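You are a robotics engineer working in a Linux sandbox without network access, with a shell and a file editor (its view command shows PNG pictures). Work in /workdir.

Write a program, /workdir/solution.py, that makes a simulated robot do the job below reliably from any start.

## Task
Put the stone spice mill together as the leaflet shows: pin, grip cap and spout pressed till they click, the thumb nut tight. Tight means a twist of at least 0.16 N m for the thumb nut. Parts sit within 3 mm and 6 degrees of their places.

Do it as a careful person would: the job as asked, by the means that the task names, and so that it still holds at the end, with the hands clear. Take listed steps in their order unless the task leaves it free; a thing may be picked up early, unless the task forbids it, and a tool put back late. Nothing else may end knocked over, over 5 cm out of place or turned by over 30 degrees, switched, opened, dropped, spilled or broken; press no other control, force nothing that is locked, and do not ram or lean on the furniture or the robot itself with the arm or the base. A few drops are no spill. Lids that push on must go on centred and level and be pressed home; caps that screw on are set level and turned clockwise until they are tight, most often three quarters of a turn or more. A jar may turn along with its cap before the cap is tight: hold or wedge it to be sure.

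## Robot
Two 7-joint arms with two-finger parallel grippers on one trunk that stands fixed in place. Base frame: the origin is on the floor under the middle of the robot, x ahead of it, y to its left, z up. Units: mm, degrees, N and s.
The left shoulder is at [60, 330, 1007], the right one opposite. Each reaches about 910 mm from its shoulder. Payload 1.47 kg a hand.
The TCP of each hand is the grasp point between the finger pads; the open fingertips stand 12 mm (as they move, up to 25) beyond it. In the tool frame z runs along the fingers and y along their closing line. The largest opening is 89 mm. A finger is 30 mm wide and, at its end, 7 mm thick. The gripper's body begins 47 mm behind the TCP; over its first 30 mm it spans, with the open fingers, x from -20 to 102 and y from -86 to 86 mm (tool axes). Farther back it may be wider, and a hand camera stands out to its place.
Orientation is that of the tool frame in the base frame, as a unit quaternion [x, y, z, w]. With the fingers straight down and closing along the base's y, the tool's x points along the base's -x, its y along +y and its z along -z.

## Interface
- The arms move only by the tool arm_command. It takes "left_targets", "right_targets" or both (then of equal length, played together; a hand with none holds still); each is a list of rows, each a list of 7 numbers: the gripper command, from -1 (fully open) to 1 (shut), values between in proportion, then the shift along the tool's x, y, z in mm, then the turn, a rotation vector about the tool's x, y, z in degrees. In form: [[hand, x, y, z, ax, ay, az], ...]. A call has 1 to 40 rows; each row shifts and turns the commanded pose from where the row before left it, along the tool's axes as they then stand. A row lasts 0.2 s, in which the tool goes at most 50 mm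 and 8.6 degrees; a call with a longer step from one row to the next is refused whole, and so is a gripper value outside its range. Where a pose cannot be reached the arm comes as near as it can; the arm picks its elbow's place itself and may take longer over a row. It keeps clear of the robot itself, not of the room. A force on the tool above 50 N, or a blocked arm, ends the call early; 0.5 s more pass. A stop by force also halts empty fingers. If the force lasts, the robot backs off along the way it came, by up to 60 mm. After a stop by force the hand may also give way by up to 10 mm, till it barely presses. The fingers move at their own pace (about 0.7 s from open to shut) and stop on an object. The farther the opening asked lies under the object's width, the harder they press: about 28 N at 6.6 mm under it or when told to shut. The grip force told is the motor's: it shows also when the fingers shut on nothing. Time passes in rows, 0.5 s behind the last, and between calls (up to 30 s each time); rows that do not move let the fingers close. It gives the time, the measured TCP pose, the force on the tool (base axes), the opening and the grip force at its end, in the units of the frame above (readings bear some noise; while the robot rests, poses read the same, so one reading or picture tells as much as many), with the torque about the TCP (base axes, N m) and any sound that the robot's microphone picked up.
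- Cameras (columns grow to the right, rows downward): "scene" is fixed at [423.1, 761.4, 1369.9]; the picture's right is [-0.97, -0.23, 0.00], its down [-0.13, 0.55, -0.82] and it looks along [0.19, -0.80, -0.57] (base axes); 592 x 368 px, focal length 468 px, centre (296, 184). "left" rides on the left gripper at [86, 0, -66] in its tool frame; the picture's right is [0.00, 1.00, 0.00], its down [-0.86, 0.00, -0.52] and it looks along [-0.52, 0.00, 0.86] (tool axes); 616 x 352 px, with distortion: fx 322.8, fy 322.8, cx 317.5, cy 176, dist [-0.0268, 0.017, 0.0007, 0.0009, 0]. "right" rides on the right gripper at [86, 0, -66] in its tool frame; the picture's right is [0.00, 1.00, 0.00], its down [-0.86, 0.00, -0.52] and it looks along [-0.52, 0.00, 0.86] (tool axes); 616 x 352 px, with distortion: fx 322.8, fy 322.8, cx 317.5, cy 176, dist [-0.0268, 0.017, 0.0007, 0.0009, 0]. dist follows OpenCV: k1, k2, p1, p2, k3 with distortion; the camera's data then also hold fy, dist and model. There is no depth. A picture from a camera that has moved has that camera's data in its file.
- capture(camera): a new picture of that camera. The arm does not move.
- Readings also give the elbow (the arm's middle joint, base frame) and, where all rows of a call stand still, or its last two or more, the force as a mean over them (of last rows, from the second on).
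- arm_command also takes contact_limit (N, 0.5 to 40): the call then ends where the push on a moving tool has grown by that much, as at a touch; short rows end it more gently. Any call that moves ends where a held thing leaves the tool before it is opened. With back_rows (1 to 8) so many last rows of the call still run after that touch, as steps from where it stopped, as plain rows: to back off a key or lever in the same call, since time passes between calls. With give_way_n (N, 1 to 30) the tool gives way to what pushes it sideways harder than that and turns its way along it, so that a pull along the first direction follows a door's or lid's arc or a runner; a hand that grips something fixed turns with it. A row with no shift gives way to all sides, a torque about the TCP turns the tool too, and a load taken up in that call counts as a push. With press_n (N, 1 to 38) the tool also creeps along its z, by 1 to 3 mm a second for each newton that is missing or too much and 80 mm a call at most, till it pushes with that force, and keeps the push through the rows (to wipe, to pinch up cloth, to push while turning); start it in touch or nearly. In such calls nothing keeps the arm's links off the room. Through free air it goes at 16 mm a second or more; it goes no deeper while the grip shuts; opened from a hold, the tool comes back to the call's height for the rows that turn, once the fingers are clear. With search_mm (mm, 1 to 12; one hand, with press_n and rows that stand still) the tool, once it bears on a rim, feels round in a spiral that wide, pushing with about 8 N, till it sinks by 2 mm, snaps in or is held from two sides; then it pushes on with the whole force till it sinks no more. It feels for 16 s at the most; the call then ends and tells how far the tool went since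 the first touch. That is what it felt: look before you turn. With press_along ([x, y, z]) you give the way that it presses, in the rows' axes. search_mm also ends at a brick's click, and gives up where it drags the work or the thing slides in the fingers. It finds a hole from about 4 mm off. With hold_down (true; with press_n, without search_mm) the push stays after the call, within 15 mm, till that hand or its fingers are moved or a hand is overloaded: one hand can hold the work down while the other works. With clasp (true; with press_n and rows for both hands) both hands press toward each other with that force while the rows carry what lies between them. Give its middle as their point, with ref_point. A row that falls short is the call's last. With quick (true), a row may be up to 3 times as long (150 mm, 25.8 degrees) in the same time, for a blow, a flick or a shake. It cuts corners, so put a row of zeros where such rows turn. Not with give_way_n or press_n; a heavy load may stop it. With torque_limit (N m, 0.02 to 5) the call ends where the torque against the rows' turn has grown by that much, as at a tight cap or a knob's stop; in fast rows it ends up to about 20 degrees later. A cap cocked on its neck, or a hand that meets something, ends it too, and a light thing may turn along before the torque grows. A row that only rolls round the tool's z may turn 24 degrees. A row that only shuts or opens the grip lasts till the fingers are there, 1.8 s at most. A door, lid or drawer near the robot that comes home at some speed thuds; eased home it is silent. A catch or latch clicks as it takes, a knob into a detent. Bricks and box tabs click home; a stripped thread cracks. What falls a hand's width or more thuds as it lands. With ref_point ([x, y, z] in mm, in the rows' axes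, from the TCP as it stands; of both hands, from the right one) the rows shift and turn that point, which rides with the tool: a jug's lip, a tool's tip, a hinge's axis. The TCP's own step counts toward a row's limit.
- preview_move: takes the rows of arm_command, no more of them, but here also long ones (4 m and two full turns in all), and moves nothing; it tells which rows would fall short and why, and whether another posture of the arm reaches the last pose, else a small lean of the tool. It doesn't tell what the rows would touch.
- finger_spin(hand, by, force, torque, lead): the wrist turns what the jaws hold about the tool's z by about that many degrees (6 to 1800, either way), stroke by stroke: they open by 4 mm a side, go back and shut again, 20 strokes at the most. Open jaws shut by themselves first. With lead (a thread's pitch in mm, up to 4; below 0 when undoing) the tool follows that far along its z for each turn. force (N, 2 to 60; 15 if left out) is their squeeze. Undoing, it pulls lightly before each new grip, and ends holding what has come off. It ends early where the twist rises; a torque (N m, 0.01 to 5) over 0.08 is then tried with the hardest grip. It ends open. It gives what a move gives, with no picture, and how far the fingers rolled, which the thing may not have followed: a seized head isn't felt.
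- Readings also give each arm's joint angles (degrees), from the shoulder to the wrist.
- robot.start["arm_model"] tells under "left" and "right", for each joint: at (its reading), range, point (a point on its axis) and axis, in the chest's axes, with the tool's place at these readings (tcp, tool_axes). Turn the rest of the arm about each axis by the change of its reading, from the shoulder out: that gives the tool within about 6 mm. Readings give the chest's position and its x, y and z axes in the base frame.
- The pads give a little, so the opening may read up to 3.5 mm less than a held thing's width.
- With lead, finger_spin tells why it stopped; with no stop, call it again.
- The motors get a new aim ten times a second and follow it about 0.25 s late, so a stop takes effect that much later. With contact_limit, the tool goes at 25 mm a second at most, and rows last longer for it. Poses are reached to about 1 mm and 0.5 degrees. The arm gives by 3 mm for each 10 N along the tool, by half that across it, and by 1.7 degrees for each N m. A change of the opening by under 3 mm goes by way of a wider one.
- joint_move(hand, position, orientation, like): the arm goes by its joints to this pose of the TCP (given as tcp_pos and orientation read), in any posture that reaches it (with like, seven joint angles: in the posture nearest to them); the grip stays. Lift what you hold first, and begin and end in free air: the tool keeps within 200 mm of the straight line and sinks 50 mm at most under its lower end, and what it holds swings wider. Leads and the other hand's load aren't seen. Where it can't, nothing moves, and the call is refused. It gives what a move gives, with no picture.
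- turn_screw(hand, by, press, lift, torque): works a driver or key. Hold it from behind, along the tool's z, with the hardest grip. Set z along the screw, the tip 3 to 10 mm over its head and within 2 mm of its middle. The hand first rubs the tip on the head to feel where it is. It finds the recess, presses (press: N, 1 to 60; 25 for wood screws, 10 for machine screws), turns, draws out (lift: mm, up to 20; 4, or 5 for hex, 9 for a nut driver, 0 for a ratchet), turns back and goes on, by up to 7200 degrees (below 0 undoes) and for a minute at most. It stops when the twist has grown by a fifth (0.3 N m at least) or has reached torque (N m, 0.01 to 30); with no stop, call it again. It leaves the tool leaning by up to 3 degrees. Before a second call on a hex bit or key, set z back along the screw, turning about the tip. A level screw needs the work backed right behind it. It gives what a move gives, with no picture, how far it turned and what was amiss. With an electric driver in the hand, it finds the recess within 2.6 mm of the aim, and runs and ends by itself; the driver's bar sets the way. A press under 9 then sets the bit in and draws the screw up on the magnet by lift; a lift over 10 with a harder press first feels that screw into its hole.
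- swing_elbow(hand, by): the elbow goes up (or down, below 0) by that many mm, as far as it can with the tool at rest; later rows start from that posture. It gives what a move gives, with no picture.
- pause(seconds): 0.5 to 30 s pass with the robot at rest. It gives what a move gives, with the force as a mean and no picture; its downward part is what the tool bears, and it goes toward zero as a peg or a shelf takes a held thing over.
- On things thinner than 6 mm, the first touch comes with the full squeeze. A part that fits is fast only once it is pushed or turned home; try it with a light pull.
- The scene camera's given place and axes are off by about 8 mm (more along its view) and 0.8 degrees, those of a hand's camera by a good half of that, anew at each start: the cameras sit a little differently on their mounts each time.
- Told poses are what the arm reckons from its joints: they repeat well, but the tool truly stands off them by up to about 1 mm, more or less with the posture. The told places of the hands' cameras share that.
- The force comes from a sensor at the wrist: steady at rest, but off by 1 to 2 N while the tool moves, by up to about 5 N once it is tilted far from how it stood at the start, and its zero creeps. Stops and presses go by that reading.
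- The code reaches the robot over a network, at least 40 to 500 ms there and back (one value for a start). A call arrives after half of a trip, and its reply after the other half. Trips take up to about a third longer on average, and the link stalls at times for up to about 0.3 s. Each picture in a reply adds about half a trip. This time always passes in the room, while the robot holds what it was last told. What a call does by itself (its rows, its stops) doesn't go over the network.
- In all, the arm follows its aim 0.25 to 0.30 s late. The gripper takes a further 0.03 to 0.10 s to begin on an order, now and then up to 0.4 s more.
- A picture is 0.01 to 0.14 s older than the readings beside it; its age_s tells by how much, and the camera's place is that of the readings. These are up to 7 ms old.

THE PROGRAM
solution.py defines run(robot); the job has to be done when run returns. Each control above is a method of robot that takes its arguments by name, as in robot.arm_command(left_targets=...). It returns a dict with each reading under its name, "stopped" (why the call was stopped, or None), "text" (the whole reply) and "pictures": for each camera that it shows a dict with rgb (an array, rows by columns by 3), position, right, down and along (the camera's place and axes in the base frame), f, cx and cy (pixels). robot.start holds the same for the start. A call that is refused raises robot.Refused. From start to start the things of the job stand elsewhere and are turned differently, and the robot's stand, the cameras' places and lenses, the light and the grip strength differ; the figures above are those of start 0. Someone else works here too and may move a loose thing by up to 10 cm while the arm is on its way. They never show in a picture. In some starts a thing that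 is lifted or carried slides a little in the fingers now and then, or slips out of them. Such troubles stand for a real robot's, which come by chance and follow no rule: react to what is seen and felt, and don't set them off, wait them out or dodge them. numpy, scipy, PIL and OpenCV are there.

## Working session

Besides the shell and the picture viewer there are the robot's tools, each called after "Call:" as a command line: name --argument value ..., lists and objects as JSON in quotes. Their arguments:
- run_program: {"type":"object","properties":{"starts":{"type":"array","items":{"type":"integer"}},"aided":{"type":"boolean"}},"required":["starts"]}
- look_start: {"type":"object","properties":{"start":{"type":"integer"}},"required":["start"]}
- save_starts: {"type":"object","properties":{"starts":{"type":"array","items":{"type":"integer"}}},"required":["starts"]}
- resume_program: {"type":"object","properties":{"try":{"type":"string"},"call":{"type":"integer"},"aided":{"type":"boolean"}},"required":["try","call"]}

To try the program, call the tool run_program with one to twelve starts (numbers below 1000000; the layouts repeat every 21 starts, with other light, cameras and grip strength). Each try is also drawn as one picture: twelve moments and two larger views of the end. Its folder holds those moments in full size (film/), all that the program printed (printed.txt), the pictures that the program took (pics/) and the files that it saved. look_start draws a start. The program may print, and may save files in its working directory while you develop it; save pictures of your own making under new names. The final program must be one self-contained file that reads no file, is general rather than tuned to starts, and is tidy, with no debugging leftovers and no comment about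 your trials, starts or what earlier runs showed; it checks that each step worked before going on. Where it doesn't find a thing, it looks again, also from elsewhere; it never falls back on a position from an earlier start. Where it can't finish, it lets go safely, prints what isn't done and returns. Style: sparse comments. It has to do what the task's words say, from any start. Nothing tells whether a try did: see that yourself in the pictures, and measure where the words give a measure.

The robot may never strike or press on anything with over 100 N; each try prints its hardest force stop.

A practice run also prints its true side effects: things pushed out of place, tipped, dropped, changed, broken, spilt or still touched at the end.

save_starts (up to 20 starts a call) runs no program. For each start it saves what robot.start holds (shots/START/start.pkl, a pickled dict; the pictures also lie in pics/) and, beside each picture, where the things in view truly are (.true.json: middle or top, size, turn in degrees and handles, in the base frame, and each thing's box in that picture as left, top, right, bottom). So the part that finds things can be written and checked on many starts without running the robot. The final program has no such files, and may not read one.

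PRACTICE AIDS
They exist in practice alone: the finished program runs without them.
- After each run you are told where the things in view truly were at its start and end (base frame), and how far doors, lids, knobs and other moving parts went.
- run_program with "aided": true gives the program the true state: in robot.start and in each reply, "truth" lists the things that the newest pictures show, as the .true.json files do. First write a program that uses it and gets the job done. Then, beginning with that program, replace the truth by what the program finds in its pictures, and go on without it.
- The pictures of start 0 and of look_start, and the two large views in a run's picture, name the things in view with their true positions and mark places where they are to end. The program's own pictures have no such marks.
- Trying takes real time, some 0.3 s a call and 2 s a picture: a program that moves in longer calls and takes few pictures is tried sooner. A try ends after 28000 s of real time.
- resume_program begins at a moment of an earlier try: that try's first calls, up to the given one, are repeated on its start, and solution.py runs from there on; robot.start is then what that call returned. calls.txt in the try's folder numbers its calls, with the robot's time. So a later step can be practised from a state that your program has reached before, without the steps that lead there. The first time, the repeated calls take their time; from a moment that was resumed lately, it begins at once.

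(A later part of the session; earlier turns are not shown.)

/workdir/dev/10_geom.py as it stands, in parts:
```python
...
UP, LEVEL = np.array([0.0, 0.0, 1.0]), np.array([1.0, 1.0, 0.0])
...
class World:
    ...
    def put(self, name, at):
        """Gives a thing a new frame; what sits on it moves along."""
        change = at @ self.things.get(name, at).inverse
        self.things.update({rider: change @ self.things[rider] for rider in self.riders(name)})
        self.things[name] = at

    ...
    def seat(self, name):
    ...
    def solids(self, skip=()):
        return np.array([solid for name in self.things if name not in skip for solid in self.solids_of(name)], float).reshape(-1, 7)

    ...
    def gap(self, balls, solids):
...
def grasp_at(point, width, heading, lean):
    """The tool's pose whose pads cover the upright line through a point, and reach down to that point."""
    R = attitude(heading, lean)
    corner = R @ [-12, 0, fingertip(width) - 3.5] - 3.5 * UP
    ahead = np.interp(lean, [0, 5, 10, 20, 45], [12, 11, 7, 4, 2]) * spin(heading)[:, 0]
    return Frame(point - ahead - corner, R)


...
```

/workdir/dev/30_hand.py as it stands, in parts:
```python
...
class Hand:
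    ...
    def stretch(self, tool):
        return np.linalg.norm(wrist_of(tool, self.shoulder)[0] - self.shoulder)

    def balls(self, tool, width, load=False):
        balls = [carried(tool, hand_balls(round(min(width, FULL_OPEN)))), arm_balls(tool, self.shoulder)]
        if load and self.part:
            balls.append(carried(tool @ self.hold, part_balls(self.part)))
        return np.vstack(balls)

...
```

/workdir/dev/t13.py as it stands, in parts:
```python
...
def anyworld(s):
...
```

```bash
cd /workdir/dev; cat 50_job.py; cat dbg.py
```

```text
LOOSE = ("stone", "rest", "cup", "sieve", "spout", "bar", "grip", "cap", "nut", "spacer", "pin", "steel", "leather")
CLICKS = {"pin": (0, 0, 76), "cap": (0, 0, 19), "spout": (-8, 0, 3)}
FAINT = {"pin": 0.1, "steel": 0.15, "stone": 0.35}
TABLE_GUESS, NUT_TRAVEL, NUT_PITCH = 730.0, 7.5, 1.25
STONE_PLAY = np.array([1.1, 0.6, 3.5])


class Job:
    def __init__(self, robot):
        self.robot, self.scene = robot, Scene(TABLE_GUESS)
        self.hands = [Hand(robot, name, self.scene) for name in ("left", "right")]
        self.planner = Planner(self.scene, self.hands)
        self.placed, self.done = set(), set()

    def use(self, hand):
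        for other in self.hands:
            if other is not hand or abs(hand.joints[2]) > 60:
                other.park()
        return hand

    def lose(self, name):
        """Forgets where a thing is, and what was done with it."""
        for part in (name, *self.scene.riders(name)):
            self.scene.take(part)
            self.placed.discard(part)
            self.done.discard(part)
        raise Trouble(f"the {TITLES[name]} is not where it should be")

    def survey(self):
        scene, seen, fingers = self.scene, {}, {}
        for hand in self.hands:
            seen[hand] = []
            for x, y in ((400, 200), (600, 220), (780, 180)):
                hand.move(Frame([x, hand.side * y, 1050], attitude(0, 31)), step=40, rest=3)
                seen[hand].append(hand.look())
                if x == 600:
                    fingers[hand] = seen[hand][-1:]
                    for width in (45, 8):
                        hand.open_to(width, 6)
                        fingers[hand].append(hand.look())
                    hand.asked = FULL_OPEN
            hand.park()
            calibrate(hand, fingers[hand])
            hand.table_tint = table_tint(seen[hand], scene.table_z)
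        views = sum(seen.values(), [])
        sure, mill = scene.find_mill([seen[hand][k] for k in (1, 2, 0) for hand in self.hands])
        if sure < 0.3:
            raise Trouble("the mill is not in sight")
        scene.table_z = np.mean([calibrate(hand, fingers[hand], seen[hand], mill).p[2] for hand in self.hands]) + 0.4
        scene.put("base", refine(views, "base", Frame([*mill.p[:2], scene.table_z], mill.R), [2, 2, 0, 0, 0, 2]))
        scene.find_table(views)
        sure, leaflet = scene.find_leaflet(views)
        if sure > 0.6:
            scene.put("leaflet", leaflet)
        for name in [name for name in LOOSE if not scene.find(views, name)]:
            with suppress(Trouble):
                self.search(name)
        LOG("survey", round(scene.table_z, 1), ERR(scene))

    def search(self, name):
        """Looks for a thing from above, first where it was last seen, then over the whole table."""
        scene = self.scene
        centre = np.append(scene.corners.mean(0), scene.table_z)
        near = scene.last_seen.get(name, centre)
        spots = [centre + 0.6 * (np.append(p, scene.table_z) - centre)
                 for p in (*scene.corners, *(scene.corners + np.roll(scene.corners, 1, 0)) / 2)]
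        for spot, shift in [(near, -60), (near, 60)] + [(p, 0) for p in sorted(spots, key=lambda p: np.linalg.norm(p - near))]:
            hand = min(self.hands, key=lambda hand: np.linalg.norm(spot - hand.shoulder) + 80 * hand.parked)
            heading = hand.radial(spot)
            place = spot + spin(heading) @ [-70, shift, 0]
            self.use(hand).asked = FULL_OPEN
            hand.travel(hand.within_reach(Frame([*place[:2], scene.table_z + 300], attitude(heading, 31))))
            if scene.find([hand.look()], name):
                return
        raise Trouble(f"the {TITLES[name]} is not in sight")

    def follow_mill(self, view):
        """Measures the mill anew; tells whether it is still about where it was."""
        scene, before = self.scene, self.scene.things["base"]
        found, sure = scene.track(view, "base", Frame([*before.p[:2], scene.table_z], before.R), within=10, height=0.5)
        LOG(" mill", (found.p - before.p).round(1), round(wrap(found.yaw - before.yaw), 1), round(sure, 2), OFF("base", found))
        if sure > 0.35:
            scene.put("base", found)
        return sure > 0.35

    def find_mill(self, hand):
        scene = self.scene
        for back in (90, 160):
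            heading = hand.radial(scene.things["base"].p)
            place = scene.things["base"].p - back * spin(heading)[:, 0] + 330 * UP
            R = spin(heading - hand.tool.heading) @ hand.tool.R if hand.part else attitude(heading, 31)
            hand.travel(hand.within_reach(Frame(place, R)))
            sure, mill = scene.find_mill([hand.look()])
            LOG(" mill found", round(sure, 2), mill and (mill.p - scene.things["base"].p).round(1), mill and OFF("base", mill))
            if sure > 0.3:
                return scene.put("base", mill)
        raise Trouble("the mill is not in sight")

    def follow_seat(self, view, name):
        """Measures the mill and the part of it that the named one goes on."""
        scene = self.scene
        if not self.follow_mill(view):
            return False
        if name == "bar":
            self.stone_error(view)
        elif SEATS[name][0] == "stone":
            stone = scene.things["stone"]
            bar, sure = scene.track(view, "bar", scene.things["bar"], within=1, swing=9)
            slack = wrap(bar.yaw - stone.yaw, 180)
            LOG(" on bar", round(slack, 1), round(sure, 2), OFF("stone", stone))
            if sure > 0.25:
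                scene.put("stone", stone @ Frame(R=spin(slack - np.clip(slack, -0.7, 0.7))))
                scene.things["bar"] = Frame(scene.things["bar"].p, bar.R)
        elif name == "sieve":
            cup, sure = scene.track(view, "cup", scene.things["cup"], within=3)
            LOG(" on cup", (cup.p - scene.things["cup"].p).round(1), round(sure, 2), OFF("cup", cup))
            if sure > 0.3:
                scene.put("cup", cup)
        return True

    def follow_others(self, view, skip):
        for name in LOOSE:
            if name in self.scene.things and name not in self.placed and name != skip and not self.scene.carriers.get(name):
                sure, share = judge([view], name, self.scene.things[name], self.scene.screens(name))
                if share > 0.8 and sure < 0.2 and self.scene.track(view, name, self.scene.things[name])[1] < 0.25:
                    LOG(" lost sight of", name)
                    self.scene.find([view], name)

    def take_hold(self, name, grasp):
        scene, hand, at = self.scene, self.use(grasp.hand), self.scene.things[name]
        hold, hand.asked = grasp.tool.inverse @ at, grasp.width + ROOM_TO_GRASP
        height = max(self.planner.rise(name, at), SOLIDS[name][-1][5] - grasp.point[2] + 15)
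        hand.travel(hand.within_reach(grasp.tool + height * UP, FULL_SPAN))
        view = hand.look()
        found, sure = scene.track(view, name, at, swing=12 if name == "stone" else 6 * (name in KEYED))
        LOG(" pick", name, (found.p - at.p).round(1), round(wrap(found.yaw - at.yaw), 1), round(sure, 2), OFF(name, found))
        if sure < FAINT.get(name, 0.3):
            if name in self.placed or not scene.find([view], name):
                self.lose(name)
            raise Trouble(f"the {TITLES[name]} has been moved")
        scene.put(name, found)
        self.follow_others(view, name)
        tool = found @ hold.inverse
        if scene.gap(hand.balls(tool, hand.asked), scene.solids()) < -0.5:
            raise Trouble(f"the way to the {TITLES[name]} is blocked")
        hand.descend(tool - 2.5 * (0 < grasp.point[2] < 2) * UP)
        if hand.tool.p[2] > tool.p[2] + 2.5:
            raise Trouble(f"the fingers met something beside the {TITLES[name]}")
        hand.open_to(0, 3)
        LOG(" shut", hand.width, (hand.tool.p - tool.p).round(1), hand.force)
        if not -4.5 < hand.width - grasp.width < 3:
            self.lose(name)
        hand.part, hand.span, hand.hold = name, hand.width, centred(hand.tool.inverse @ found, hold, grasp.point)
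        scene.take(name)
        self.placed.discard(name)
        return hand

    def has_slid(self, hand, view):
        """Checks how the part sits in the fingers."""
        name, held = hand.part, hand.tool @ hand.hold
        found, sure = plumb(view, name, held, np.arange(-24, 13, 1.5), ())
        LOG(" held", name, (found.p - held.p).round(1), round(sure, 2), round(judge([view], name, held)[0], 2), OFF(name, held), XY(view, name, held))
        if name in (*FAINT, "leather") or abs(found.p[2] - held.p[2]) < 2.5 or sure < max(0.35, judge([view], name, held)[0] + 0.12):
            return False
        hand.hold = hand.tool.inverse @ refine([view], name, found, [0.5, 0.5, 2, 0.5, 0.5, name in KEYED])
        return True

    def hover(self, hand, stop=None):
        """Brings the held part over its seat or the stop, as the picture there shows both; gives the frame to let go in."""
        scene, name = self.scene, hand.part
        for _ in range(5):
            goal = stop or scene.seat(name)
            place = self.planner.landing(name, hand, hand.hold, hand.span + 1.5, goal).place
            if place is None:
                raise Trouble(f"the {TITLES[name]} cannot be set down as it is held")
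            hand.travel(Frame(goal.p + self.planner.rise(name, goal) * UP, place.R) @ hand.hold.inverse)
            view = hand.look()
            if self.has_slid(hand, view):
                continue
            if stop:
                return place
            view.screens.append((SHAPES[name], hand.tool @ hand.hold))
            if not self.follow_seat(view, name):
                self.find_mill(hand)
                continue
            place = scene.seat(name) @ goal.inverse @ place
            if np.linalg.norm((place.p - hand.tool @ hand.hold.p) * LEVEL) < 6:
                return place
        raise Trouble(f"the place for the {TITLES[name]} could not be measured")

    def release(self, hand, at, rise):
        name, hand.part = hand.part, None
        hand.asked = hand.span + 1.5 + ROOM_TO_RELEASE
        self.scene.put(name, at)
        hand.move(hand.within_reach(hand.aim + rise * UP, FULL_SPAN), 12, wait=2, rest=2)

    def set_aside(self, hand, stop):
        name, place = hand.part, self.hover(hand, stop)
        drop = place.p[2] - stop.p[2]
        hand.descend(place @ hand.hold.inverse - (0 if drop else 3) * UP, (3,))
        self.release(hand, Frame(stop.p, place.R), SOLIDS[name][-1][5] + 15)

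    def lower(self, hand, place):
        """Takes the held part down to its place, feeling for the way where it bears; tells whether it got there."""
        name, hand.clicked = hand.part, False
        drop, goal = place.p[2] - self.scene.seat(name).p[2], place @ hand.hold.inverse
        beyond, near = 0 if drop > 1 else 2.5, 5 if name in CLICKS else 2.5

        def short():
            return hand.tool.p[2] - goal.p[2]

        hand.descend(goal - beyond * UP, (beyond, SEATS[name][2] - drop + beyond))
        LOG(" down", name, (hand.tool.p - goal.p).round(1), hand.force, hand.clicked)
        if name == "stone":
            return short() < 30
        for _ in range(3):
            if short() < (near if name == "cap" else 2.5) or hand.clicked:
                break
            if name == "bar" and short() < 13:
                middle = Frame(hand.tool @ hand.hold.p)
                hand.press(4, [moved(hand.aim, [*1.2 * spin(a)[0], 0, 0, 2.5 * np.sin(np.radians(a / 2.5))], middle) for a in range(0, 901, 45)])
            else:
                hand.press(8, search_mm=4)
            LOG(" felt", (hand.tool.p - goal.p).round(1), hand.force, hand.clicked)
        for force in (12, 18) if name in CLICKS and short() < near else ():
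            if not hand.clicked:
                hand.press(force)
                LOG(" pressed", force, (hand.tool.p - goal.p).round(1), hand.force, hand.clicked)
        return hand.clicked or short() < near

    def insert(self, hand):
        scene, name = self.scene, hand.part
        for _ in range(2):
            place = self.hover(hand)
            if self.lower(hand, place):
                return self.leave(hand, Frame([*place.p[:2], scene.seat(name).p[2]], place.R))
            hand.rise(scene.seat(name).p[2] + SEATS[name][2] + 22 - (hand.tool @ hand.hold).p[2])
        if name == "bar":
            self.done.discard("stone")
        raise Trouble(f"the {TITLES[name]} does not go on")

    def leave(self, hand, at):
        """Lets go of a part on its seat, and looks whether it stays there."""
        scene, name = self.scene, hand.part
        if name == "stone":
            at = self.centre_stone(hand)
        self.release(hand, at, SEATS[name][2] + 25)
        scene.carriers[name] = "stone" if name == "bar" else SEATS[name][0]
        self.placed.add(name)
        view = hand.look()
        self.follow_mill(view)
        if name == "stone":
            fits = (abs(self.stone_error(view)) < STONE_PLAY).all()
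        else:
            found, sure = plumb(view, name, scene.things[name], np.arange(-3, 4, 1.5), scene.screens(name))
            LOG(" placed", name, (found.p - scene.things[name].p).round(1), round(sure, 2), OFF(name, scene.things[name]))
            fits = hand.clicked if name in CLICKS else name != "nut"
            if sure < FAINT.get(name, 0.2) and not hand.clicked:
                self.lose(name)
        if fits:
            self.done.add(name)

    def stone_error(self, view):
        """Measures the stone on the mill: how far it is off along its slot, across it, and in yaw."""
        scene = self.scene
        found, sure = scene.track(view, "stone", scene.things["stone"], within=4, swing=6)
        if sure > FAINT["stone"]:
            scene.put("stone", found)
        error = scene.seat("stone").inverse @ scene.things["stone"]
        LOG(" stone", error.p[:2].round(2), round(error.yaw, 1), round(sure, 2), OFF("stone", found))
        return np.append(error.p[:2], error.yaw)

    def centre_stone(self, hand):
        """Nudges the held stone until its eye is centred on the pin, as the drive bar needs it; gives its frame."""
        scene, floor = self.scene, hand.aim.p[2] - 1
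        for ease in np.linspace(0.5, 1, 9):
            view, held = hand.look(), hand.tool @ hand.hold
            scene.put("stone", Frame([*held.p[:2], scene.seat("stone").p[2]], spin(held.yaw)))
            self.follow_mill(view)
            error, at = self.stone_error(view), scene.things.pop("stone")
            hand.hold = hand.tool.inverse @ at
            if (abs(error) < ease * STONE_PLAY).all() or ease == 1:
                return at
            seat = scene.seat("stone")
            goal = Frame(seat.p, at.R if abs(error[2]) < 1.5 else seat.R) @ hand.hold.inverse
            goal.p[2] = floor
            hand.follow([hand.aim + 3 * UP, goal + 3 * UP, goal + 3 * UP, goal + UP, goal], rest=1)

    def poke(self, name):
        """Presses a part home with the shut fingertips."""
        scene = self.scene
        point, solids = scene.things[name] @ CLICKS[name], scene.solids([name])
        poses = [(hand, grasp_at(point, 0, heading, lean), lean) for hand in self.hands for lean in (4, 8, 12, 18, 24)
                 for heading in (scene.things[name].yaw + np.arange(0, 360, 180 if name == "spout" else 15))]
        cost, hand, tool = min(((hand.strain(tool + (name == "spout") * 17 * UP, solids, 0, 30) + lean / 3, hand, tool) for hand, tool, lean in poses), key=first)
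        if cost == np.inf:
            raise Trouble(f"no hand can press on the {TITLES[name]}")
        self.use(hand).asked = 0
        hand.travel(tool + 40 * UP)
        before = scene.things[name]
        if not self.follow_seat(hand.look(), name):
            return self.find_mill(hand)
        tool, hand.clicked = scene.things[name] @ before.inverse @ tool, False
        hand.descend(tool - 2 * UP, (4,))
        for force in (15, 28):
            if not hand.clicked:
                hand.press(force)
                LOG(" poked", force, (hand.tool.p - tool.p).round(1), hand.force, hand.clicked)
        hand.rise(40)
        if not hand.clicked:
            raise Trouble(f"the {TITLES[name]} did not click")
        self.done.add(name)

    def screw(self):
        """Runs the nut down stroke by stroke, then tightens it till the twist rises at once, time after time."""
        scene = self.scene
        hand, lean, start, end = self.planner.strokes(scene.seat("nut").p + 5 * UP)
        LOG("strokes", hand.name, lean, round(start), round(end))

        def pose(angle, pitch=NUT_PITCH):
            return grasp_at(scene.seat("nut").p + (5 - angle * pitch / 360) * UP, 27, start - angle, lean)

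        def angle():
            return (start - hand.tool.heading + 20) % 360 - 20

        self.use(hand).asked = 27 + ROOM_TO_RELEASE
        hand.travel(pose(0) + 25 * UP)
        if not self.follow_mill(hand.look()):
            return self.find_mill(hand)
        hand.descend(pose(0))
        turned, stops, snug, stroke = 0, 0, False, start - end
        while stops < 6 and turned < 3600:
            if snug:
                hand.open_to(0, 4)
                while snug and stops < 6 and angle() < stroke - 16:
                    snug = hand.follow([pose(a) for a in np.arange(angle() + 4, stroke, 4)[:8]], torque_limit=0.28)
                    stops = snug * (stops + 1)
                    LOG(" tighten", snug, round(angle(), 1), hand.width, hand.force, hand.torque)
            else:
                hand.asked = 22.5
                snug = hand.follow([pose(a) for a in np.linspace(0, stroke, int(stroke / 8) + 2)], wait=2, torque_limit=0.15)
            turned += max(angle(), 40)
            LOG(" stroke", round(turned), snug, hand.width, hand.force, hand.torque)
            if hand.width < 20:
                self.lose("nut")
            if stops < 6:
                hand.asked = 27 + ROOM_TO_RELEASE
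                hand.follow([pose(a, 0) for a in np.linspace(angle(), 0, int(abs(angle()) / 20) + 2)], wait=2, rest=1, quick=True)
        fast = stops == 6 and hand.follow([hand.aim + height * UP for height in (1, 2, 3, 4)], contact_limit=4)
        hand.asked = 27 + ROOM_TO_RELEASE
        hand.move(hand.aim + 35 * UP, wait=2, rest=2)
        LOG(" fast", fast, hand.look() and OFF("nut", scene.seat("nut")))
        if not fast:
            raise Trouble("the thumb nut does not come tight")
        scene.put("nut", scene.seat("nut") - NUT_TRAVEL * UP)
        self.done.add("nut")

    def advance(self, name):
        """Does the next thing that the part still needs."""
        scene = self.scene
        if name not in scene.things:
            self.search(name)
        elif name not in self.placed:
            rise = self.planner.rise(name, scene.things[name])
            grasp, stop = self.planner.choose(name, scene.seat(name))
            hand = self.take_hold(name, grasp)
            hand.rise(rise, 8)
            if stop:
                self.set_aside(hand, stop)
            else:
                self.insert(hand)
        elif name == "stone":
            grasps = self.planner.grasps(name, scene.things[name])
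            if not grasps:
                raise Trouble("no hand can centre the top stone")
            self.leave(self.take_hold(name, grasps[0]), None)
        elif name == "nut":
            self.screw()
        else:
            self.poke(name)

    def recover(self):
        """Empties the hands safely and lifts them clear."""
        for hand in self.hands:
            if hand.parked:
                continue
            if not hand.part and hand.asked < hand.width:
                hand.open_to(min(hand.width + ROOM_TO_RELEASE, FULL_OPEN))
            hand.rise(np.clip(self.scene.table_z + 260 - hand.tool.p[2], 0, 90))
            for spot in self.planner.free_spots(hand.part, hand.tool.p)[:6] if hand.part else ():
                for yaw in range(0, KEYED.get(hand.part, 1), 30):
                    stop = Frame(spot, spin((hand.tool @ hand.hold).yaw + yaw))
                    if hand.part and self.planner.landing(hand.part, hand, hand.hold, hand.span + 1.5, stop).cost < 25:
                        self.set_aside(hand, stop)
            if hand.part:
                raise Trouble(f"there is no room to put the {TITLES[hand.part]} down")

    def assemble(self):
        moves, shaken = Counter(), False
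        while name := next((name for name in SEATS if name not in self.done), None):
            moves[name] += 1
            if moves[name] > 10:
                raise Trouble(f"the {TITLES[name]} could not be fitted")
            try:
                if shaken:
                    self.recover()
                shaken = False
                self.advance(name)
            except (Trouble, self.robot.Refused) as trouble:
                print(f"{TITLES[name]}: {trouble}")
                LOG("TROUBLE", name, trouble, WHERE(self, name))
                shaken = True


def run(robot):
    job = Job(robot)
    try:
        job.survey()
        job.assemble()
    except Exception as trouble:
        print(f"Stopped: {trouble}.")
        LOG("STOPPED", __import__("traceback").format_exc()[-900:])
    with suppress(Trouble, robot.Refused):
        job.recover()
    for hand in job.hands:
        with suppress(Trouble, robot.Refused):
            hand.park()
    left = [TITLES[name] for name in SEATS if name not in job.done]
    print(f"Not done: {', '.join(left)}." if left else "The mill is assembled.")

import pickle as _pk, time as _tm
_N=[0]; _C=[0]; _TR={}; _T=[0.0]; _ON=[True]
def NOTE(h,r): h.reply=r; _T[0]=r['time_s']
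def TRACE(h, rows, opt):
    r=h.reply; _C[0]+=1
    extra=[l[:110] for l in r['text'].split('\n') if not l.startswith(('time_s','left_','right_','chest','left joints','right joints'))]
    opt={k:v for k,v in opt.items() if k!='press_along'}
    with open('trace.txt','a') as f:
        f.write(f"#{_C[0]} {r['time_s']:.1f} {h.name[0]} n{len(rows)} {opt} p{np.round(h.tool.p,1)} hd{h.tool.heading:.0f} ln{180-h.tool.tilt:.0f} miss{h.miss(h.aim):.1f} F{h.force} T{h.torque} w{h.width} g{r[h.name+'_grip_force']} q{h.joints.round().astype(int).tolist()} {extra}\n")
def LOG(*a):
    if not _ON[0]: return
    with open('trace.txt','a') as f: print('##',*a,file=f)
    with open('log.txt','a') as f: print(f'{_T[0]:.0f}s #{_C[0]} p{_N[0]-1}',*a,file=f)
NAMES={'spice mill base':'base','top millstone':'stone','brass spacer':'spacer','drive bar':'bar','steel washer':'steel','leather washer':'leather','mill grip':'grip','flour cup':'cup','flour sieve':'sieve','pivot pin':'pin','thumb nut':'nut','grip cap':'cap','flour spout':'spout','parts rest':'rest','spice mill leaflet':'leaflet'}
def from_truth(T):
    out={}
    for t in T:
        n=NAMES.get(t['name'])
        if n:
            f=Frame([*t['centre'][:2],t['foot_top_z'][0]],spin(t['yaw']))
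            if n=='base': f=f@Frame([-35,0,0])
            f.true_tilt=t.get('tilt'); f.mid=np.array(t['centre'],float); out[n]=f
    return out
def OFF(name,at):
    t=_TR.get(name)
    return '' if t is None else f'true{(t.p-at.p).round(1)}'+(f' yaw{wrap(t.yaw-at.yaw,KEYED[name]):.1f}' if name in KEYED else '')+(f' tilt{t.true_tilt}' if t.true_tilt else '')
def ERR(W): return {n:round(float(np.linalg.norm(_TR[n].p-a.p)),1) for n,a in W.things.items() if n in _TR and n!='leaflet'}
def SAVE(h,o):
    _C[0]+=1; _TR.update(from_truth(o.get('truth') or []))
    o=dict(o); o['mount']=(h.mount.p,h.mount.R); o['tint']=h.table_tint; W=h.world
    o['world']=({k:(f.p,f.R) for k,f in W.things.items()},W.corners,W.table_z,dict(W.carriers)); o['held']=h.part and (h.part,h.hold.p,h.hold.R)
    P=dict(o['pictures'][h.name]); P['png']=cv2.imencode('.png',P.pop('rgb'))[1]; o['pictures']={h.name:P}
    o['last']={k:v for k,v in h.reply.items() if k not in('pictures','truth')}
    _pk.dump(o,open(f'p{_N[0]:03d}.pkl','wb')); _N[0]+=1
def XY(view,name,held):
    if name=='stone': f,q=fit_stone(view,held,4,6,())
    else: f=refine([view],name,held,[1.5,1.5,0,0,0,2*(name in KEYED)]); q=judge([view],name,f)[0]
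    return f'xy{(f.p-held.p)[:2].round(1)} {q:.2f}'
def WHERE(job,name): return ''
def POSE(name,at):
    t=_TR.get(name)
    return '' if t is None or not hasattr(t,'mid') else f'true d{(t.mid-at@((SHAPES[name].low+SHAPES[name].high)/2)).round(1)} tilt{t.true_tilt}'
```

```bash
cd /workdir/dev; cat lib.py t13.py t20.py map.py ed.py ex4.py ex6.py sv.py pw.py; ls ../runs ../shots ..
```

```text
import os,glob,pickle,json,sys,time
_d=os.path.dirname(os.path.abspath(__file__))
for _f in sorted(glob.glob(_d+'/[0-9][0-9]_*.py')): exec(compile(open(_f).read(),_f,'exec'))
exec(open(_d+'/dbg.py').read())
from off import show
_ON[0]=False
np.set_printoptions(precision=2,suppress=True,linewidth=170)
NOMINAL=Frame([86,0,-66],Rotation.from_matrix(np.array([[0,1,0],[-0.8563,0,-0.5165],[-0.5165,0,0.8563]]).T).as_matrix())
BA=json.load(open(_d+'/ba.json'))
try: CAL=json.load(open(_d+'/cal.json'))
except Exception: CAL=BA
class FH:
    def __init__(s,name,cal=None):
        s.name=name; s.part=None; s.mount=NOMINAL if cal is None else NOMINAL@Frame(cal[3:6],turn(cal[:3]))
def load(f,hand=None,own=False):
    f=sorted(glob.glob(f))[0]; o=pickle.load(open(f,'rb')); n=list(o['pictures'])[0]; P=dict(o['pictures'][n]); P['rgb']=cv2.imdecode(P['png'],1)
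    s=f.split('start')[1].split('/')[0]; h=hand or FH(n,CAL.get(s+n)); l=o['last']
    if own or (hand is None and s+n not in CAL): h.mount=Frame(*o['mount'])
    h.tool=Frame(l[n+'_tcp_pos'],Rotation.from_quat(l[n+'_orientation']).as_matrix()); h.width=float(l[n+'_gripper_width'])
    v=View(P,h); v.truth=from_truth(o.get('truth',[])); v.o=o; v.file=f; return v
def draw(v,items,sc=2,box=None,gamma=.8):
    im=(255*(v.rgb[...,::-1]/255)**gamma).astype(np.uint8); uvs=[]
    for it in items:
        uvs.append(it if isinstance(it,np.ndarray) else v.project(it[1]@v.outline(*it)[0]))
    if box is None: x0,y0,x1,y1=0,0,*v.size
    else:
        c=np.vstack(uvs[:1]); c=(c.min(0)+c.max(0))/2 if len(c) else v.size/2
        x0,y0=np.clip(np.round(c-box).astype(int),0,np.maximum(v.size-2*box,0)); x1,y1=x0+2*box,y0+2*box
    im=cv2.resize(im[y0:y1,x0:x1],None,fx=sc,fy=sc,interpolation=cv2.INTER_CUBIC)
    for k,uv in enumerate(uvs):
        for u in np.round((uv-[x0,y0]+.5)*sc-.5).astype(int):
            if 0<=u[0]<im.shape[1]-1 and 0<=u[1]<im.shape[0]-1: im[u[1]:u[1]+2,u[0]:u[0]+2]=[(0,255,0),(255,0,255),(255,255,0),(0,0,255)][k%4]
    return im
def pic(run,s,k):
    """A saved picture of a job run, with the world as the program knew it."""
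    f=glob.glob(f'/workdir/runs/{run:03d}_start{s}/p{k:03d}.pkl')[0]; v=load(f,own=True); o=v.o; v.hand.table_tint=o['tint']
    th,c,z,car=o['world']; W=Scene(z); W.corners=c; W.things={n:Frame(*x) for n,x in th.items()}; W.carriers=dict(car)
    v.held=o['held'] and (o['held'][0],v.tool@Frame(*o['held'][1:])); return v,W
from pw import *
from map import truth_of
import glob
def anyworld(s):
    if os.path.exists(f'/tmp/sv{s}.pkl'): return pworld(s)[:2]
    f=sorted(glob.glob(f'../runs/0*_start{s}/p010.pkl'))
    if f: W=pic(int(f[-1].split('/')[2][:3]),s,10)[1]; W.carriers={}; W.things.update({n:a for n,a in truth_of(s).items() if n!='leaflet'})
    else:
        W=Scene(730); T=truth_of(s); W.things={n:a for n,a in T.items() if n!='leaflet'}; W0=pworld(15 if s in('7','17') else 0)[0]; W.corners=W0.corners; W.things['leaflet']=W0.things['leaflet']
        if 'rest' not in T: W.things['rest']=Frame([0,0,730],spin(Frame(R=np.eye(3)).yaw+np.degrees(np.arctan2(*(T['leather'].p-T['pin'].p)[1::-1])))); W.things['rest'].p[:2]=(T['steel'].p+W.things['rest'].R@[5,0,0])[:2]
    W.table_z=730
    return W,Planner(W,[PH(n,W) for n in ('left','right')])
if __name__=='__main__':
  for s in sys.argv[1:]:
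    W,P=anyworld(s); out=f'{s}: '; t00=time.time()
    for n in SEATS:
        t0=time.time()
        for k in range(4):
            m=P.choose(n)
            if m.grasp is None: out+=f'{n} FAIL'; break
            if m.cost>22 or m.stop: out+=f'{m.name} {m.cost:.0f} {m.grasp.key} b{m.grasp.hand.bearing(m.grasp.tool):.0f}'.replace("'",'')
            if m.stop is None: break
            out+=f' {"SLIDE" if m.slide else "to"} {(m.stop.p-W.things[m.name].p)[:2].round()} y{wrap(m.stop.yaw-W.things[m.name].yaw):.0f} THEN '; W.put(m.name,m.stop)
        out+=f' ({time.time()-t0:.0f}s)'*(time.time()-t0>4)+' | '
        W.things[n]=W.seat(n); W.carriers[n]=SEATS[n][0]
        if n=='nut': h,l,a,b=P.strokes(W.seat(n).p+5*UP); out+=f'strokes {h.name[0]} L{l} {a-b:.0f} | '; W.things[n]=W.seat(n)-7.5*UP
    print(out,f'{time.time()-t00:.0f}s',flush=True)
from t13 import *
W,P=anyworld('10'); W.things['pin']=W.seat('pin'); W.carriers['pin']='base'; at=W.things['base']
print(at.p,at.yaw,W.things['spacer'].p,W.things['leaflet'].p,len(P.grasps('base',at,HANDLES['base'])),[ (round(g.cost,1),g.key) for g in P.grasps('base',at,HANDLES['base'])[:5]])
rim = part_balls('base')[part_balls('base')[:, 2] > 0] * [1, 1, 0, 0] + [0, 0, 3, 0]; others=W.solids(['base','pin'])
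for P.fine in (False,True):
  for d in (30,45,60):
    row=[]
    for a in range(90,271,30):
        st=at+d*spin(a)[:,0]; row.append(f"{a}:{P.supposing('base',st,lambda:P.access('spacer')):.0f}/g{W.gap(carried(st,rim),others):.0f}")
    print(P.fine,d,row)
from lib import *
def truth_of(s):
    T={}
    for f in glob.glob(f'../shots/{s}/pics/*.true.json'):
        j=json.load(open(f)); T.update(from_truth(j if isinstance(j,list) else j['things']))
    return T
def topmap(W,title='',sc=.55,extra=()):
    im=np.full((int(620*sc),int(1060*sc),3),255,np.uint8); px=lambda p: np.round(np.c_[(530-np.atleast_2d(p)[:,1])*sc,(1020-np.atleast_2d(p)[:,0])*sc]).astype(np.int32)
    if W.corners is not None: cv2.polylines(im,[px(W.corners)],True,(200,150,100))
    for n,at in W.things.items():
        for b in SHAPES[n].bodies: cv2.polylines(im,[cv2.convexHull(px(at@b))],True,(0,0,0))
        cv2.putText(im,n[:3],tuple(px(at.p)[0]+[6,-6]),0,.38,(0,0,255))
    for y in (330,-330): cv2.circle(im,tuple(px(np.array([60,y]))[0]),int(800*sc),(180,180,180))
    for b in extra: 
        for p in px(b): cv2.circle(im,tuple(p),1,(0,160,0))
    cv2.putText(im,str(title),(5,20),0,.7,(0,0,0)); return im
if __name__=='__main__':
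    ims=[]
    for s in (1,7,8,10,13,15,16,17,18,20):
        W=Scene(730); W.things={n:a for n,a in truth_of(s).items() if n!='leaflet'}
        if os.path.exists(f'/tmp/sv{s}.pkl'):
            th,W.corners,_,_=pickle.load(open(f'/tmp/sv{s}.pkl','rb')); W.things['leaflet']=Frame(*th['leaflet'])
        ims.append(topmap(W,s,.45))
    show(ims,3)
def sub(f,a,b):
    s=open(f).read(); assert s.count(a)==1,(f,s.count(a),a); open(f,'w').write(s.replace(a,b))
def between(f,a,b,new):
    s=open(f).read(); assert s.count(a)==1,(f,s.count(a),a); i=s.index(a); j=s.index(b,i+1) if b else len(s); open(f,'w').write(s[:i]+new+s[j:])

def bare(robot,name,W):
    h=Hand.__new__(Hand); h.robot,h.name,h.world=robot,name,W; h.side=1 if name=='left' else -1; h.shoulder=np.array([60,330*h.side,1007.])
    h.asked,h.parked,h.clicked=FULL_OPEN,False,False; h.part=h.hold=h.span=h.table_tint=None; h.mount=MOUNT; h.note(robot.start); h.aim=h.tool; return h
def TRUE(h,*names):
    o=h.robot.capture(camera=h.name); _C[0]+=1
    return [(t['name'][:9],t['centre'],t['yaw']) for t in o['truth'] if NAMES.get(t['name']) in names]
def run(robot):
    W=Scene(730); h=bare(robot,'left',W); h.asked=36
    point=np.array([713.7,97.3,886.95]); pose=lambda hd,s=0: grasp_at(point-s*UP,27,hd,6)
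    LOG('begin',h.tool.p,pose(50).p,TRUE(h,'nut','pin','bar'))
    h.asked=22.5; h.follow([pose(a) for a in np.linspace(50,-50,14)],wait=3); LOG('stroke',TRUE(h,'nut','pin','bar'))
    limit=0.06
    for k in range(3):
        h.asked=36; h.follow([pose(a) for a in np.linspace(h.tool.heading,50,7)],wait=2,rest=1,quick=True)
        h.open_to(0,4); LOG('shut',h.width,h.torque,TRUE(h,'nut'))
        for i in range(16):
            a0=h.tool.heading
            if a0<-45: break
            st=h.follow([pose(a0-a) for a in (2.5,5,7.5,10)],torque_limit=limit)
            LOG(k,'limit',round(limit,2),st,'turned',round(a0-h.tool.heading,1),'hd',round(h.tool.heading,1),h.width,h.torque,TRUE(h,'nut','pin','bar'),re.findall('heard.*',h.reply['text']))
            if st: limit=min(limit+0.04,0.7)
    h.asked=36; h.move(h.aim+35*UP,wait=2,rest=2)

def run(robot):
    W=Scene(730); H=[Hand(robot,n,W) for n in ('left','right')]
    for h in H:
        g=Frame([350,h.side*400,1030],attitude(0,10))
        r=robot.joint_move(hand=h.name,position=g.p.tolist(),orientation=Rotation.from_matrix(g.R).as_quat().tolist(),like=[14*h.side,-46,0,146,0,70,14*h.side])
        h.note(r); LOG('jm',h.tool.p-g.p,h.miss(g),h.joints,r['text'][-200:].replace('\n',' ')); h.aim=h.tool
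    h=H[0]; base=Frame([650,200,980],attitude(-20,20)); h.move(base,40,rest=2)
    rng=np.random.default_rng(1)
    def raw(g,**o):
        a=h.aim; rows=[]; 
        for t in h.line(a,g,15):
            rows.append([-1.,*(a.R.T@(t.p-a.p)),*turn_of(a.R.T@t.R)]); a=t
        h.note(robot.arm_command(left_targets=[list(map(float,r)) for r in rows+[[-1]+STILL]*2],**o)); h.aim=g
        return (h.tool.p-g.p).round(1),turn_of(h.tool.R@g.R.T).round(2)
    for sync in (0,1):
      for size in (1,40):
        for k in range(9):
            if sync: h.aim=h.tool
            LOG('sync',sync,'size',size,*raw(base+size*(-1)**k*np.array([.3,.3,.8])))
    for k in range(6):
        h.aim=h.tool; LOG('contact',*raw(base+20*(-1)**k*UP,contact_limit=5))
from lib import *
def world(s):
    th,corners,tz,m=pickle.load(open(f'/tmp/sv{s}.pkl','rb')); W=Scene(tz); W.corners=corners; W.things={k:Frame(*f) for k,f in th.items()}
    H={}; V=[]; T={}
    for n in ('left','right'):
        h=FH(n); h.mount=Frame(*m[n][:2]); h.table_tint=m[n][2]; H[n]=h
        V+=[load(f,h) for f in sorted(glob.glob(f'../runs/011_start{s}/*{n}_survey*.pkl'))]
    for v in V: T.update(v.truth)
    return W,H,V,T
from sv import *
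class PH(Hand):
    def __init__(s,n,W):
        s.name,s.world=n,W; s.side=1 if n=='left' else -1; s.shoulder=np.array([60,330*s.side,1007.]); s.part=None; s.parked=False
def pworld(s,upto=None):
    W,H,V,T=world(s); lf=W.things['leaflet']; W.things=dict(T); W.things['leaflet']=lf; W.table_z=730
    for n in SEATS:
        if n==upto or upto is None: break
        W.things[n]=W.seat(n)-(7.5*UP if n=='nut' else 0)
    return W,Planner(W,[PH(n,W) for n in ('left','right')]),V
..:
__pycache__
dev
pics
runs
shots
solution.py
start0
tab.py

../runs:
002_start1
004_start0
005_start0
006_start0
007_start0
008_start0
009_start0
009_start11
009_start12
010_start0
010_start11
010_start12
010_start5
011_start0
011_start1
011_start10
011_start12
011_start13
011_start15
011_start19
011_start3
011_start4
011_start5
011_start8
011_start9
012_start0
012_start19
012_start5
012_start9
013_start5
014_start5
015_start5
016_start5
017_start0
017_start11
017_start12
017_start14
017_start2
017_start3
017_start4
017_start5
017_start6
017_start9

../shots:
0
1
10
11
12
13
14
15
16
17
18
19
2
20
3
4
5
6
7
8
9
```

View /workdir/start0/pics/000_scene.png

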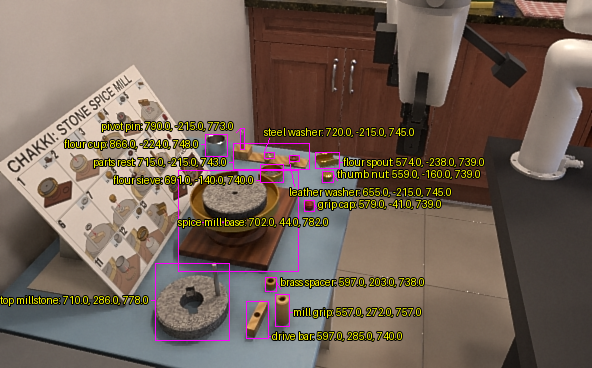

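```bash
cd /workdir/dev; export OMP_NUM_THREADS=1; ls /tmp/sv*.pkl; python3 map.py; ls ../runs/011_start10 ../runs/017_start0 | head -120 | tr '\n' ' '
```

```text
/tmp/sv0.pkl
/tmp/sv1.pkl
/tmp/sv10.pkl
/tmp/sv12.pkl
/tmp/sv13.pkl
/tmp/sv15.pkl
/tmp/sv19.pkl
/tmp/sv3.pkl
/tmp/sv4.pkl
/tmp/sv5.pkl
/tmp/sv8.pkl
/tmp/sv9.pkl
../runs/011_start10: 000_left_survey0.pkl 001_left_survey1.pkl 002_left_fing45.pkl 003_left_fing8.pkl 004_left_survey2.pkl 005_right_survey0.pkl 006_right_survey1.pkl 007_right_fing45.pkl 008_right_fing8.pkl 009_right_survey2.pkl 010_left_mill0.pkl 011_left_mill1.pkl 012_left_mill2.pkl 013_left_mill3.pkl 014_left_mill4.pkl 015_left_mill5.pkl 016_left_mill6.pkl 017_right_mill0.pkl 018_right_mill1.pkl 019_right_mill2.pkl 020_right_mill3.pkl 021_right_mill4.pkl 022_right_mill5.pkl 023_right_mill6.pkl 024_right_ring.pkl 025_right_ring.pkl 026_spout_pre.pkl 027_spout_lift.pkl 028_spout_over.pkl 029_spout_in.pkl 030_spout_done.pkl calls.txt film film.png log.txt pics printed.txt solution.py trace.txt  ../runs/017_start0: calls.txt film film.png log.txt p000.pkl p001.pkl p002.pkl p003.pkl p004.pkl p005.pkl p006.pkl p007.pkl p008.pkl p009.pkl p010.pkl p011.pkl p012.pkl p013.pkl p014.pkl p015.pkl p016.pkl p017.pkl p018.pkl p019.pkl p020.pkl p021.pkl p022.pkl p023.pkl p024.pkl p025.pkl p026.pkl p027.pkl p028.pkl p029.pkl p030.pkl p031.pkl p032.pkl p033.pkl p034.pkl pics printed.txt solution.py trace.txt 
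```

View /tmp/m.png

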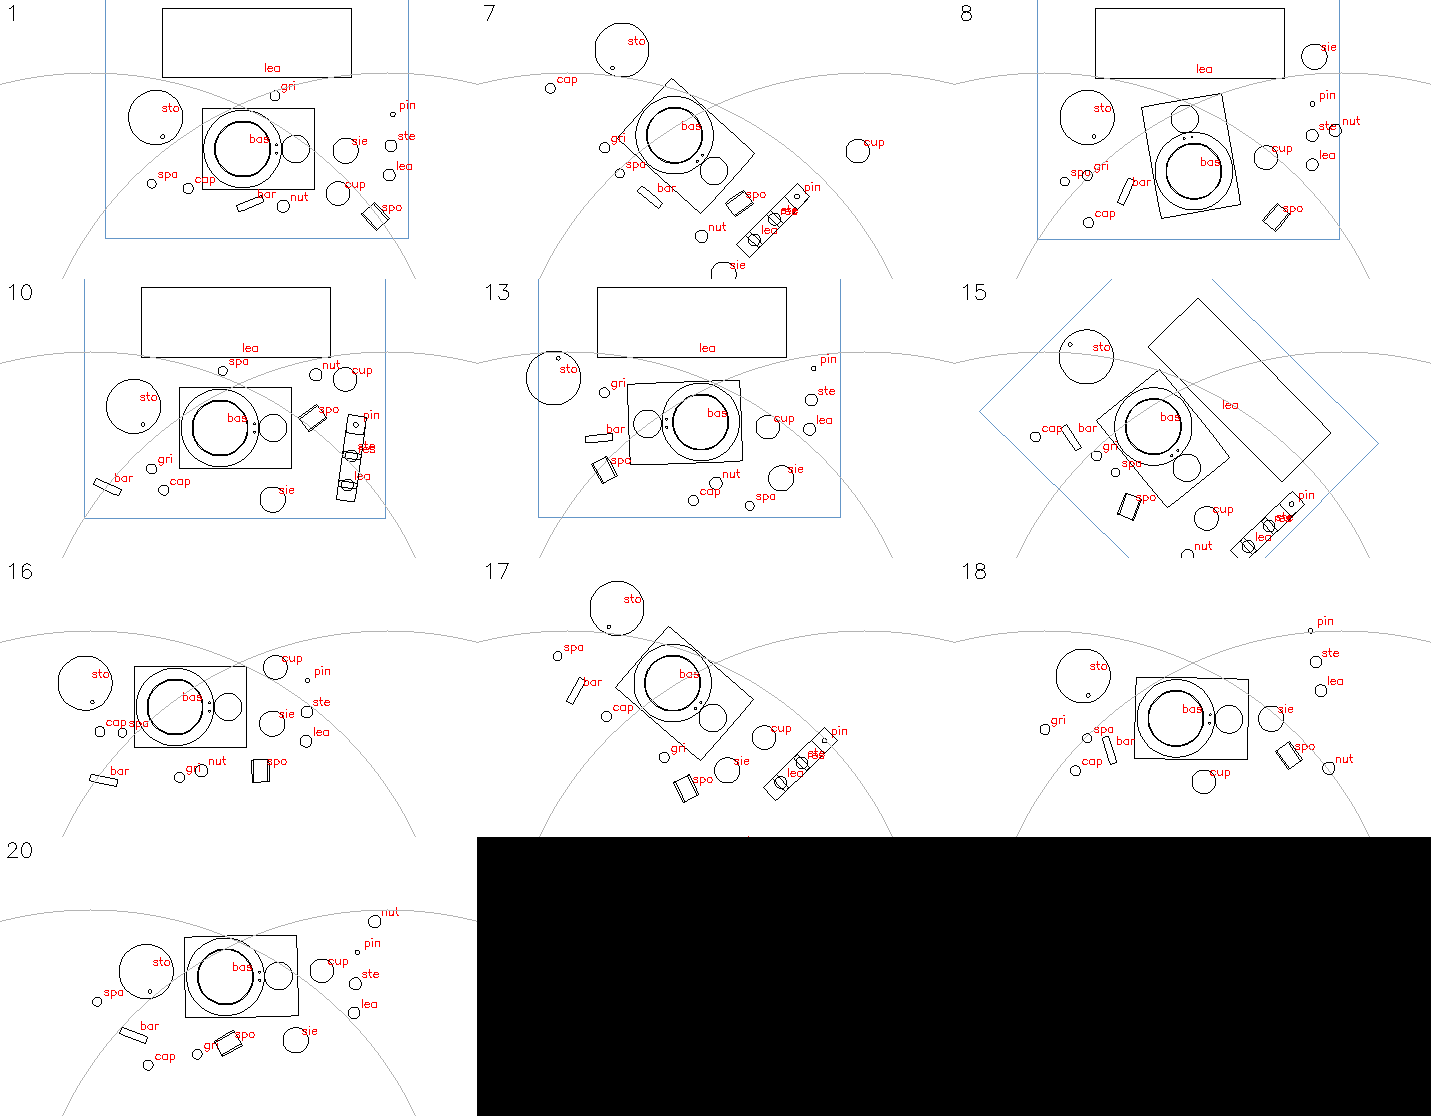

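```bash
cd /workdir/dev; export OMP_NUM_THREADS=1; cat > t21.py <<'E'
from t13 import *
W,P=anyworld('10'); W.things['pin']=W.seat('pin'); W.carriers['pin']='base'; at=W.things['spacer']; base=W.things['base']
print(at.p,base.p,base.yaw)
def best(shift):
    W.put('base',base+np.array([*shift,0])); out=[]
    sol=W.solids()
    for h in P.hands:
        for z in (3.5,8):
            for lean in range(10,66,3):
                for hd in range(-110,111,4):
                    t=grasp_at(at@[0,0,z],19.5,hd,lean); s=max(h.stretch(t),h.stretch(t+22*UP))
                    if s<690:
                        g=W.gap(h.balls(t,19.5+10),sol)
                        if g>0: out.append((round(s),h.name,z,lean,hd,round(g,1)))
    return sorted(out)[:3]
for sh in [(0,0),(-42,0),(-30,30),(0,42),(0,-42),(-30,-30),(-70,0),(-60,-60),(0,-90),(-100,0),(0,70)]: print(sh,best(sh),flush=True)
E
python3 t21.py
```

```text
[817.  36. 730.] [690.  42. 730.] -90.0
(0, 0) []
(-42, 0) [(641, 'right', 8, 58, 66, np.float64(0.9)), (659, 'right', 8, 37, 62, np.float64(0.1)), (665, 'right', 8, 34, 62, np.float64(0.7))]
(-30, 30) [(633, 'right', 8, 58, 62, np.float64(1.1)), (635, 'right', 8, 55, 62, np.float64(1.1)), (637, 'right', 8, 52, 62, np.float64(1.1))]
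(0, 42) []
(0, -42) []
(-30, -30) []
(-70, 0) [(609, 'left', 8, 43, -50, np.float64(1.7)), (614, 'left', 8, 40, -50, np.float64(1.7)), (616, 'left', 8, 37, -46, np.float64(1.4))]
(-60, -60) [(586, 'left', 8, 49, -34, np.float64(4.5)), (587, 'left', 3.5, 49, -34, np.float64(2.5)), (588, 'left', 8, 49, -38, np.float64(4.5))]
(0, -90) [(620, 'left', 8, 40, -54, np.float64(0.4)), (626, 'left', 8, 40, -58, np.float64(1.0)), (631, 'left', 8, 37, -58, np.float64(0.9))]
(-100, 0) [(597, 'left', 8, 43, -38, np.float64(0.6)), (599, 'left', 8, 46, -46, np.float64(0.7)), (600, 'left', 8, 43, -42, np.float64(3.0))]
(0, 70) [(626, 'right', 8, 58, 58, np.float64(1.1)), (628, 'right', 8, 55, 58, np.float64(0.8)), (632, 'right', 8, 61, 62, np.float64(0.8))]
```

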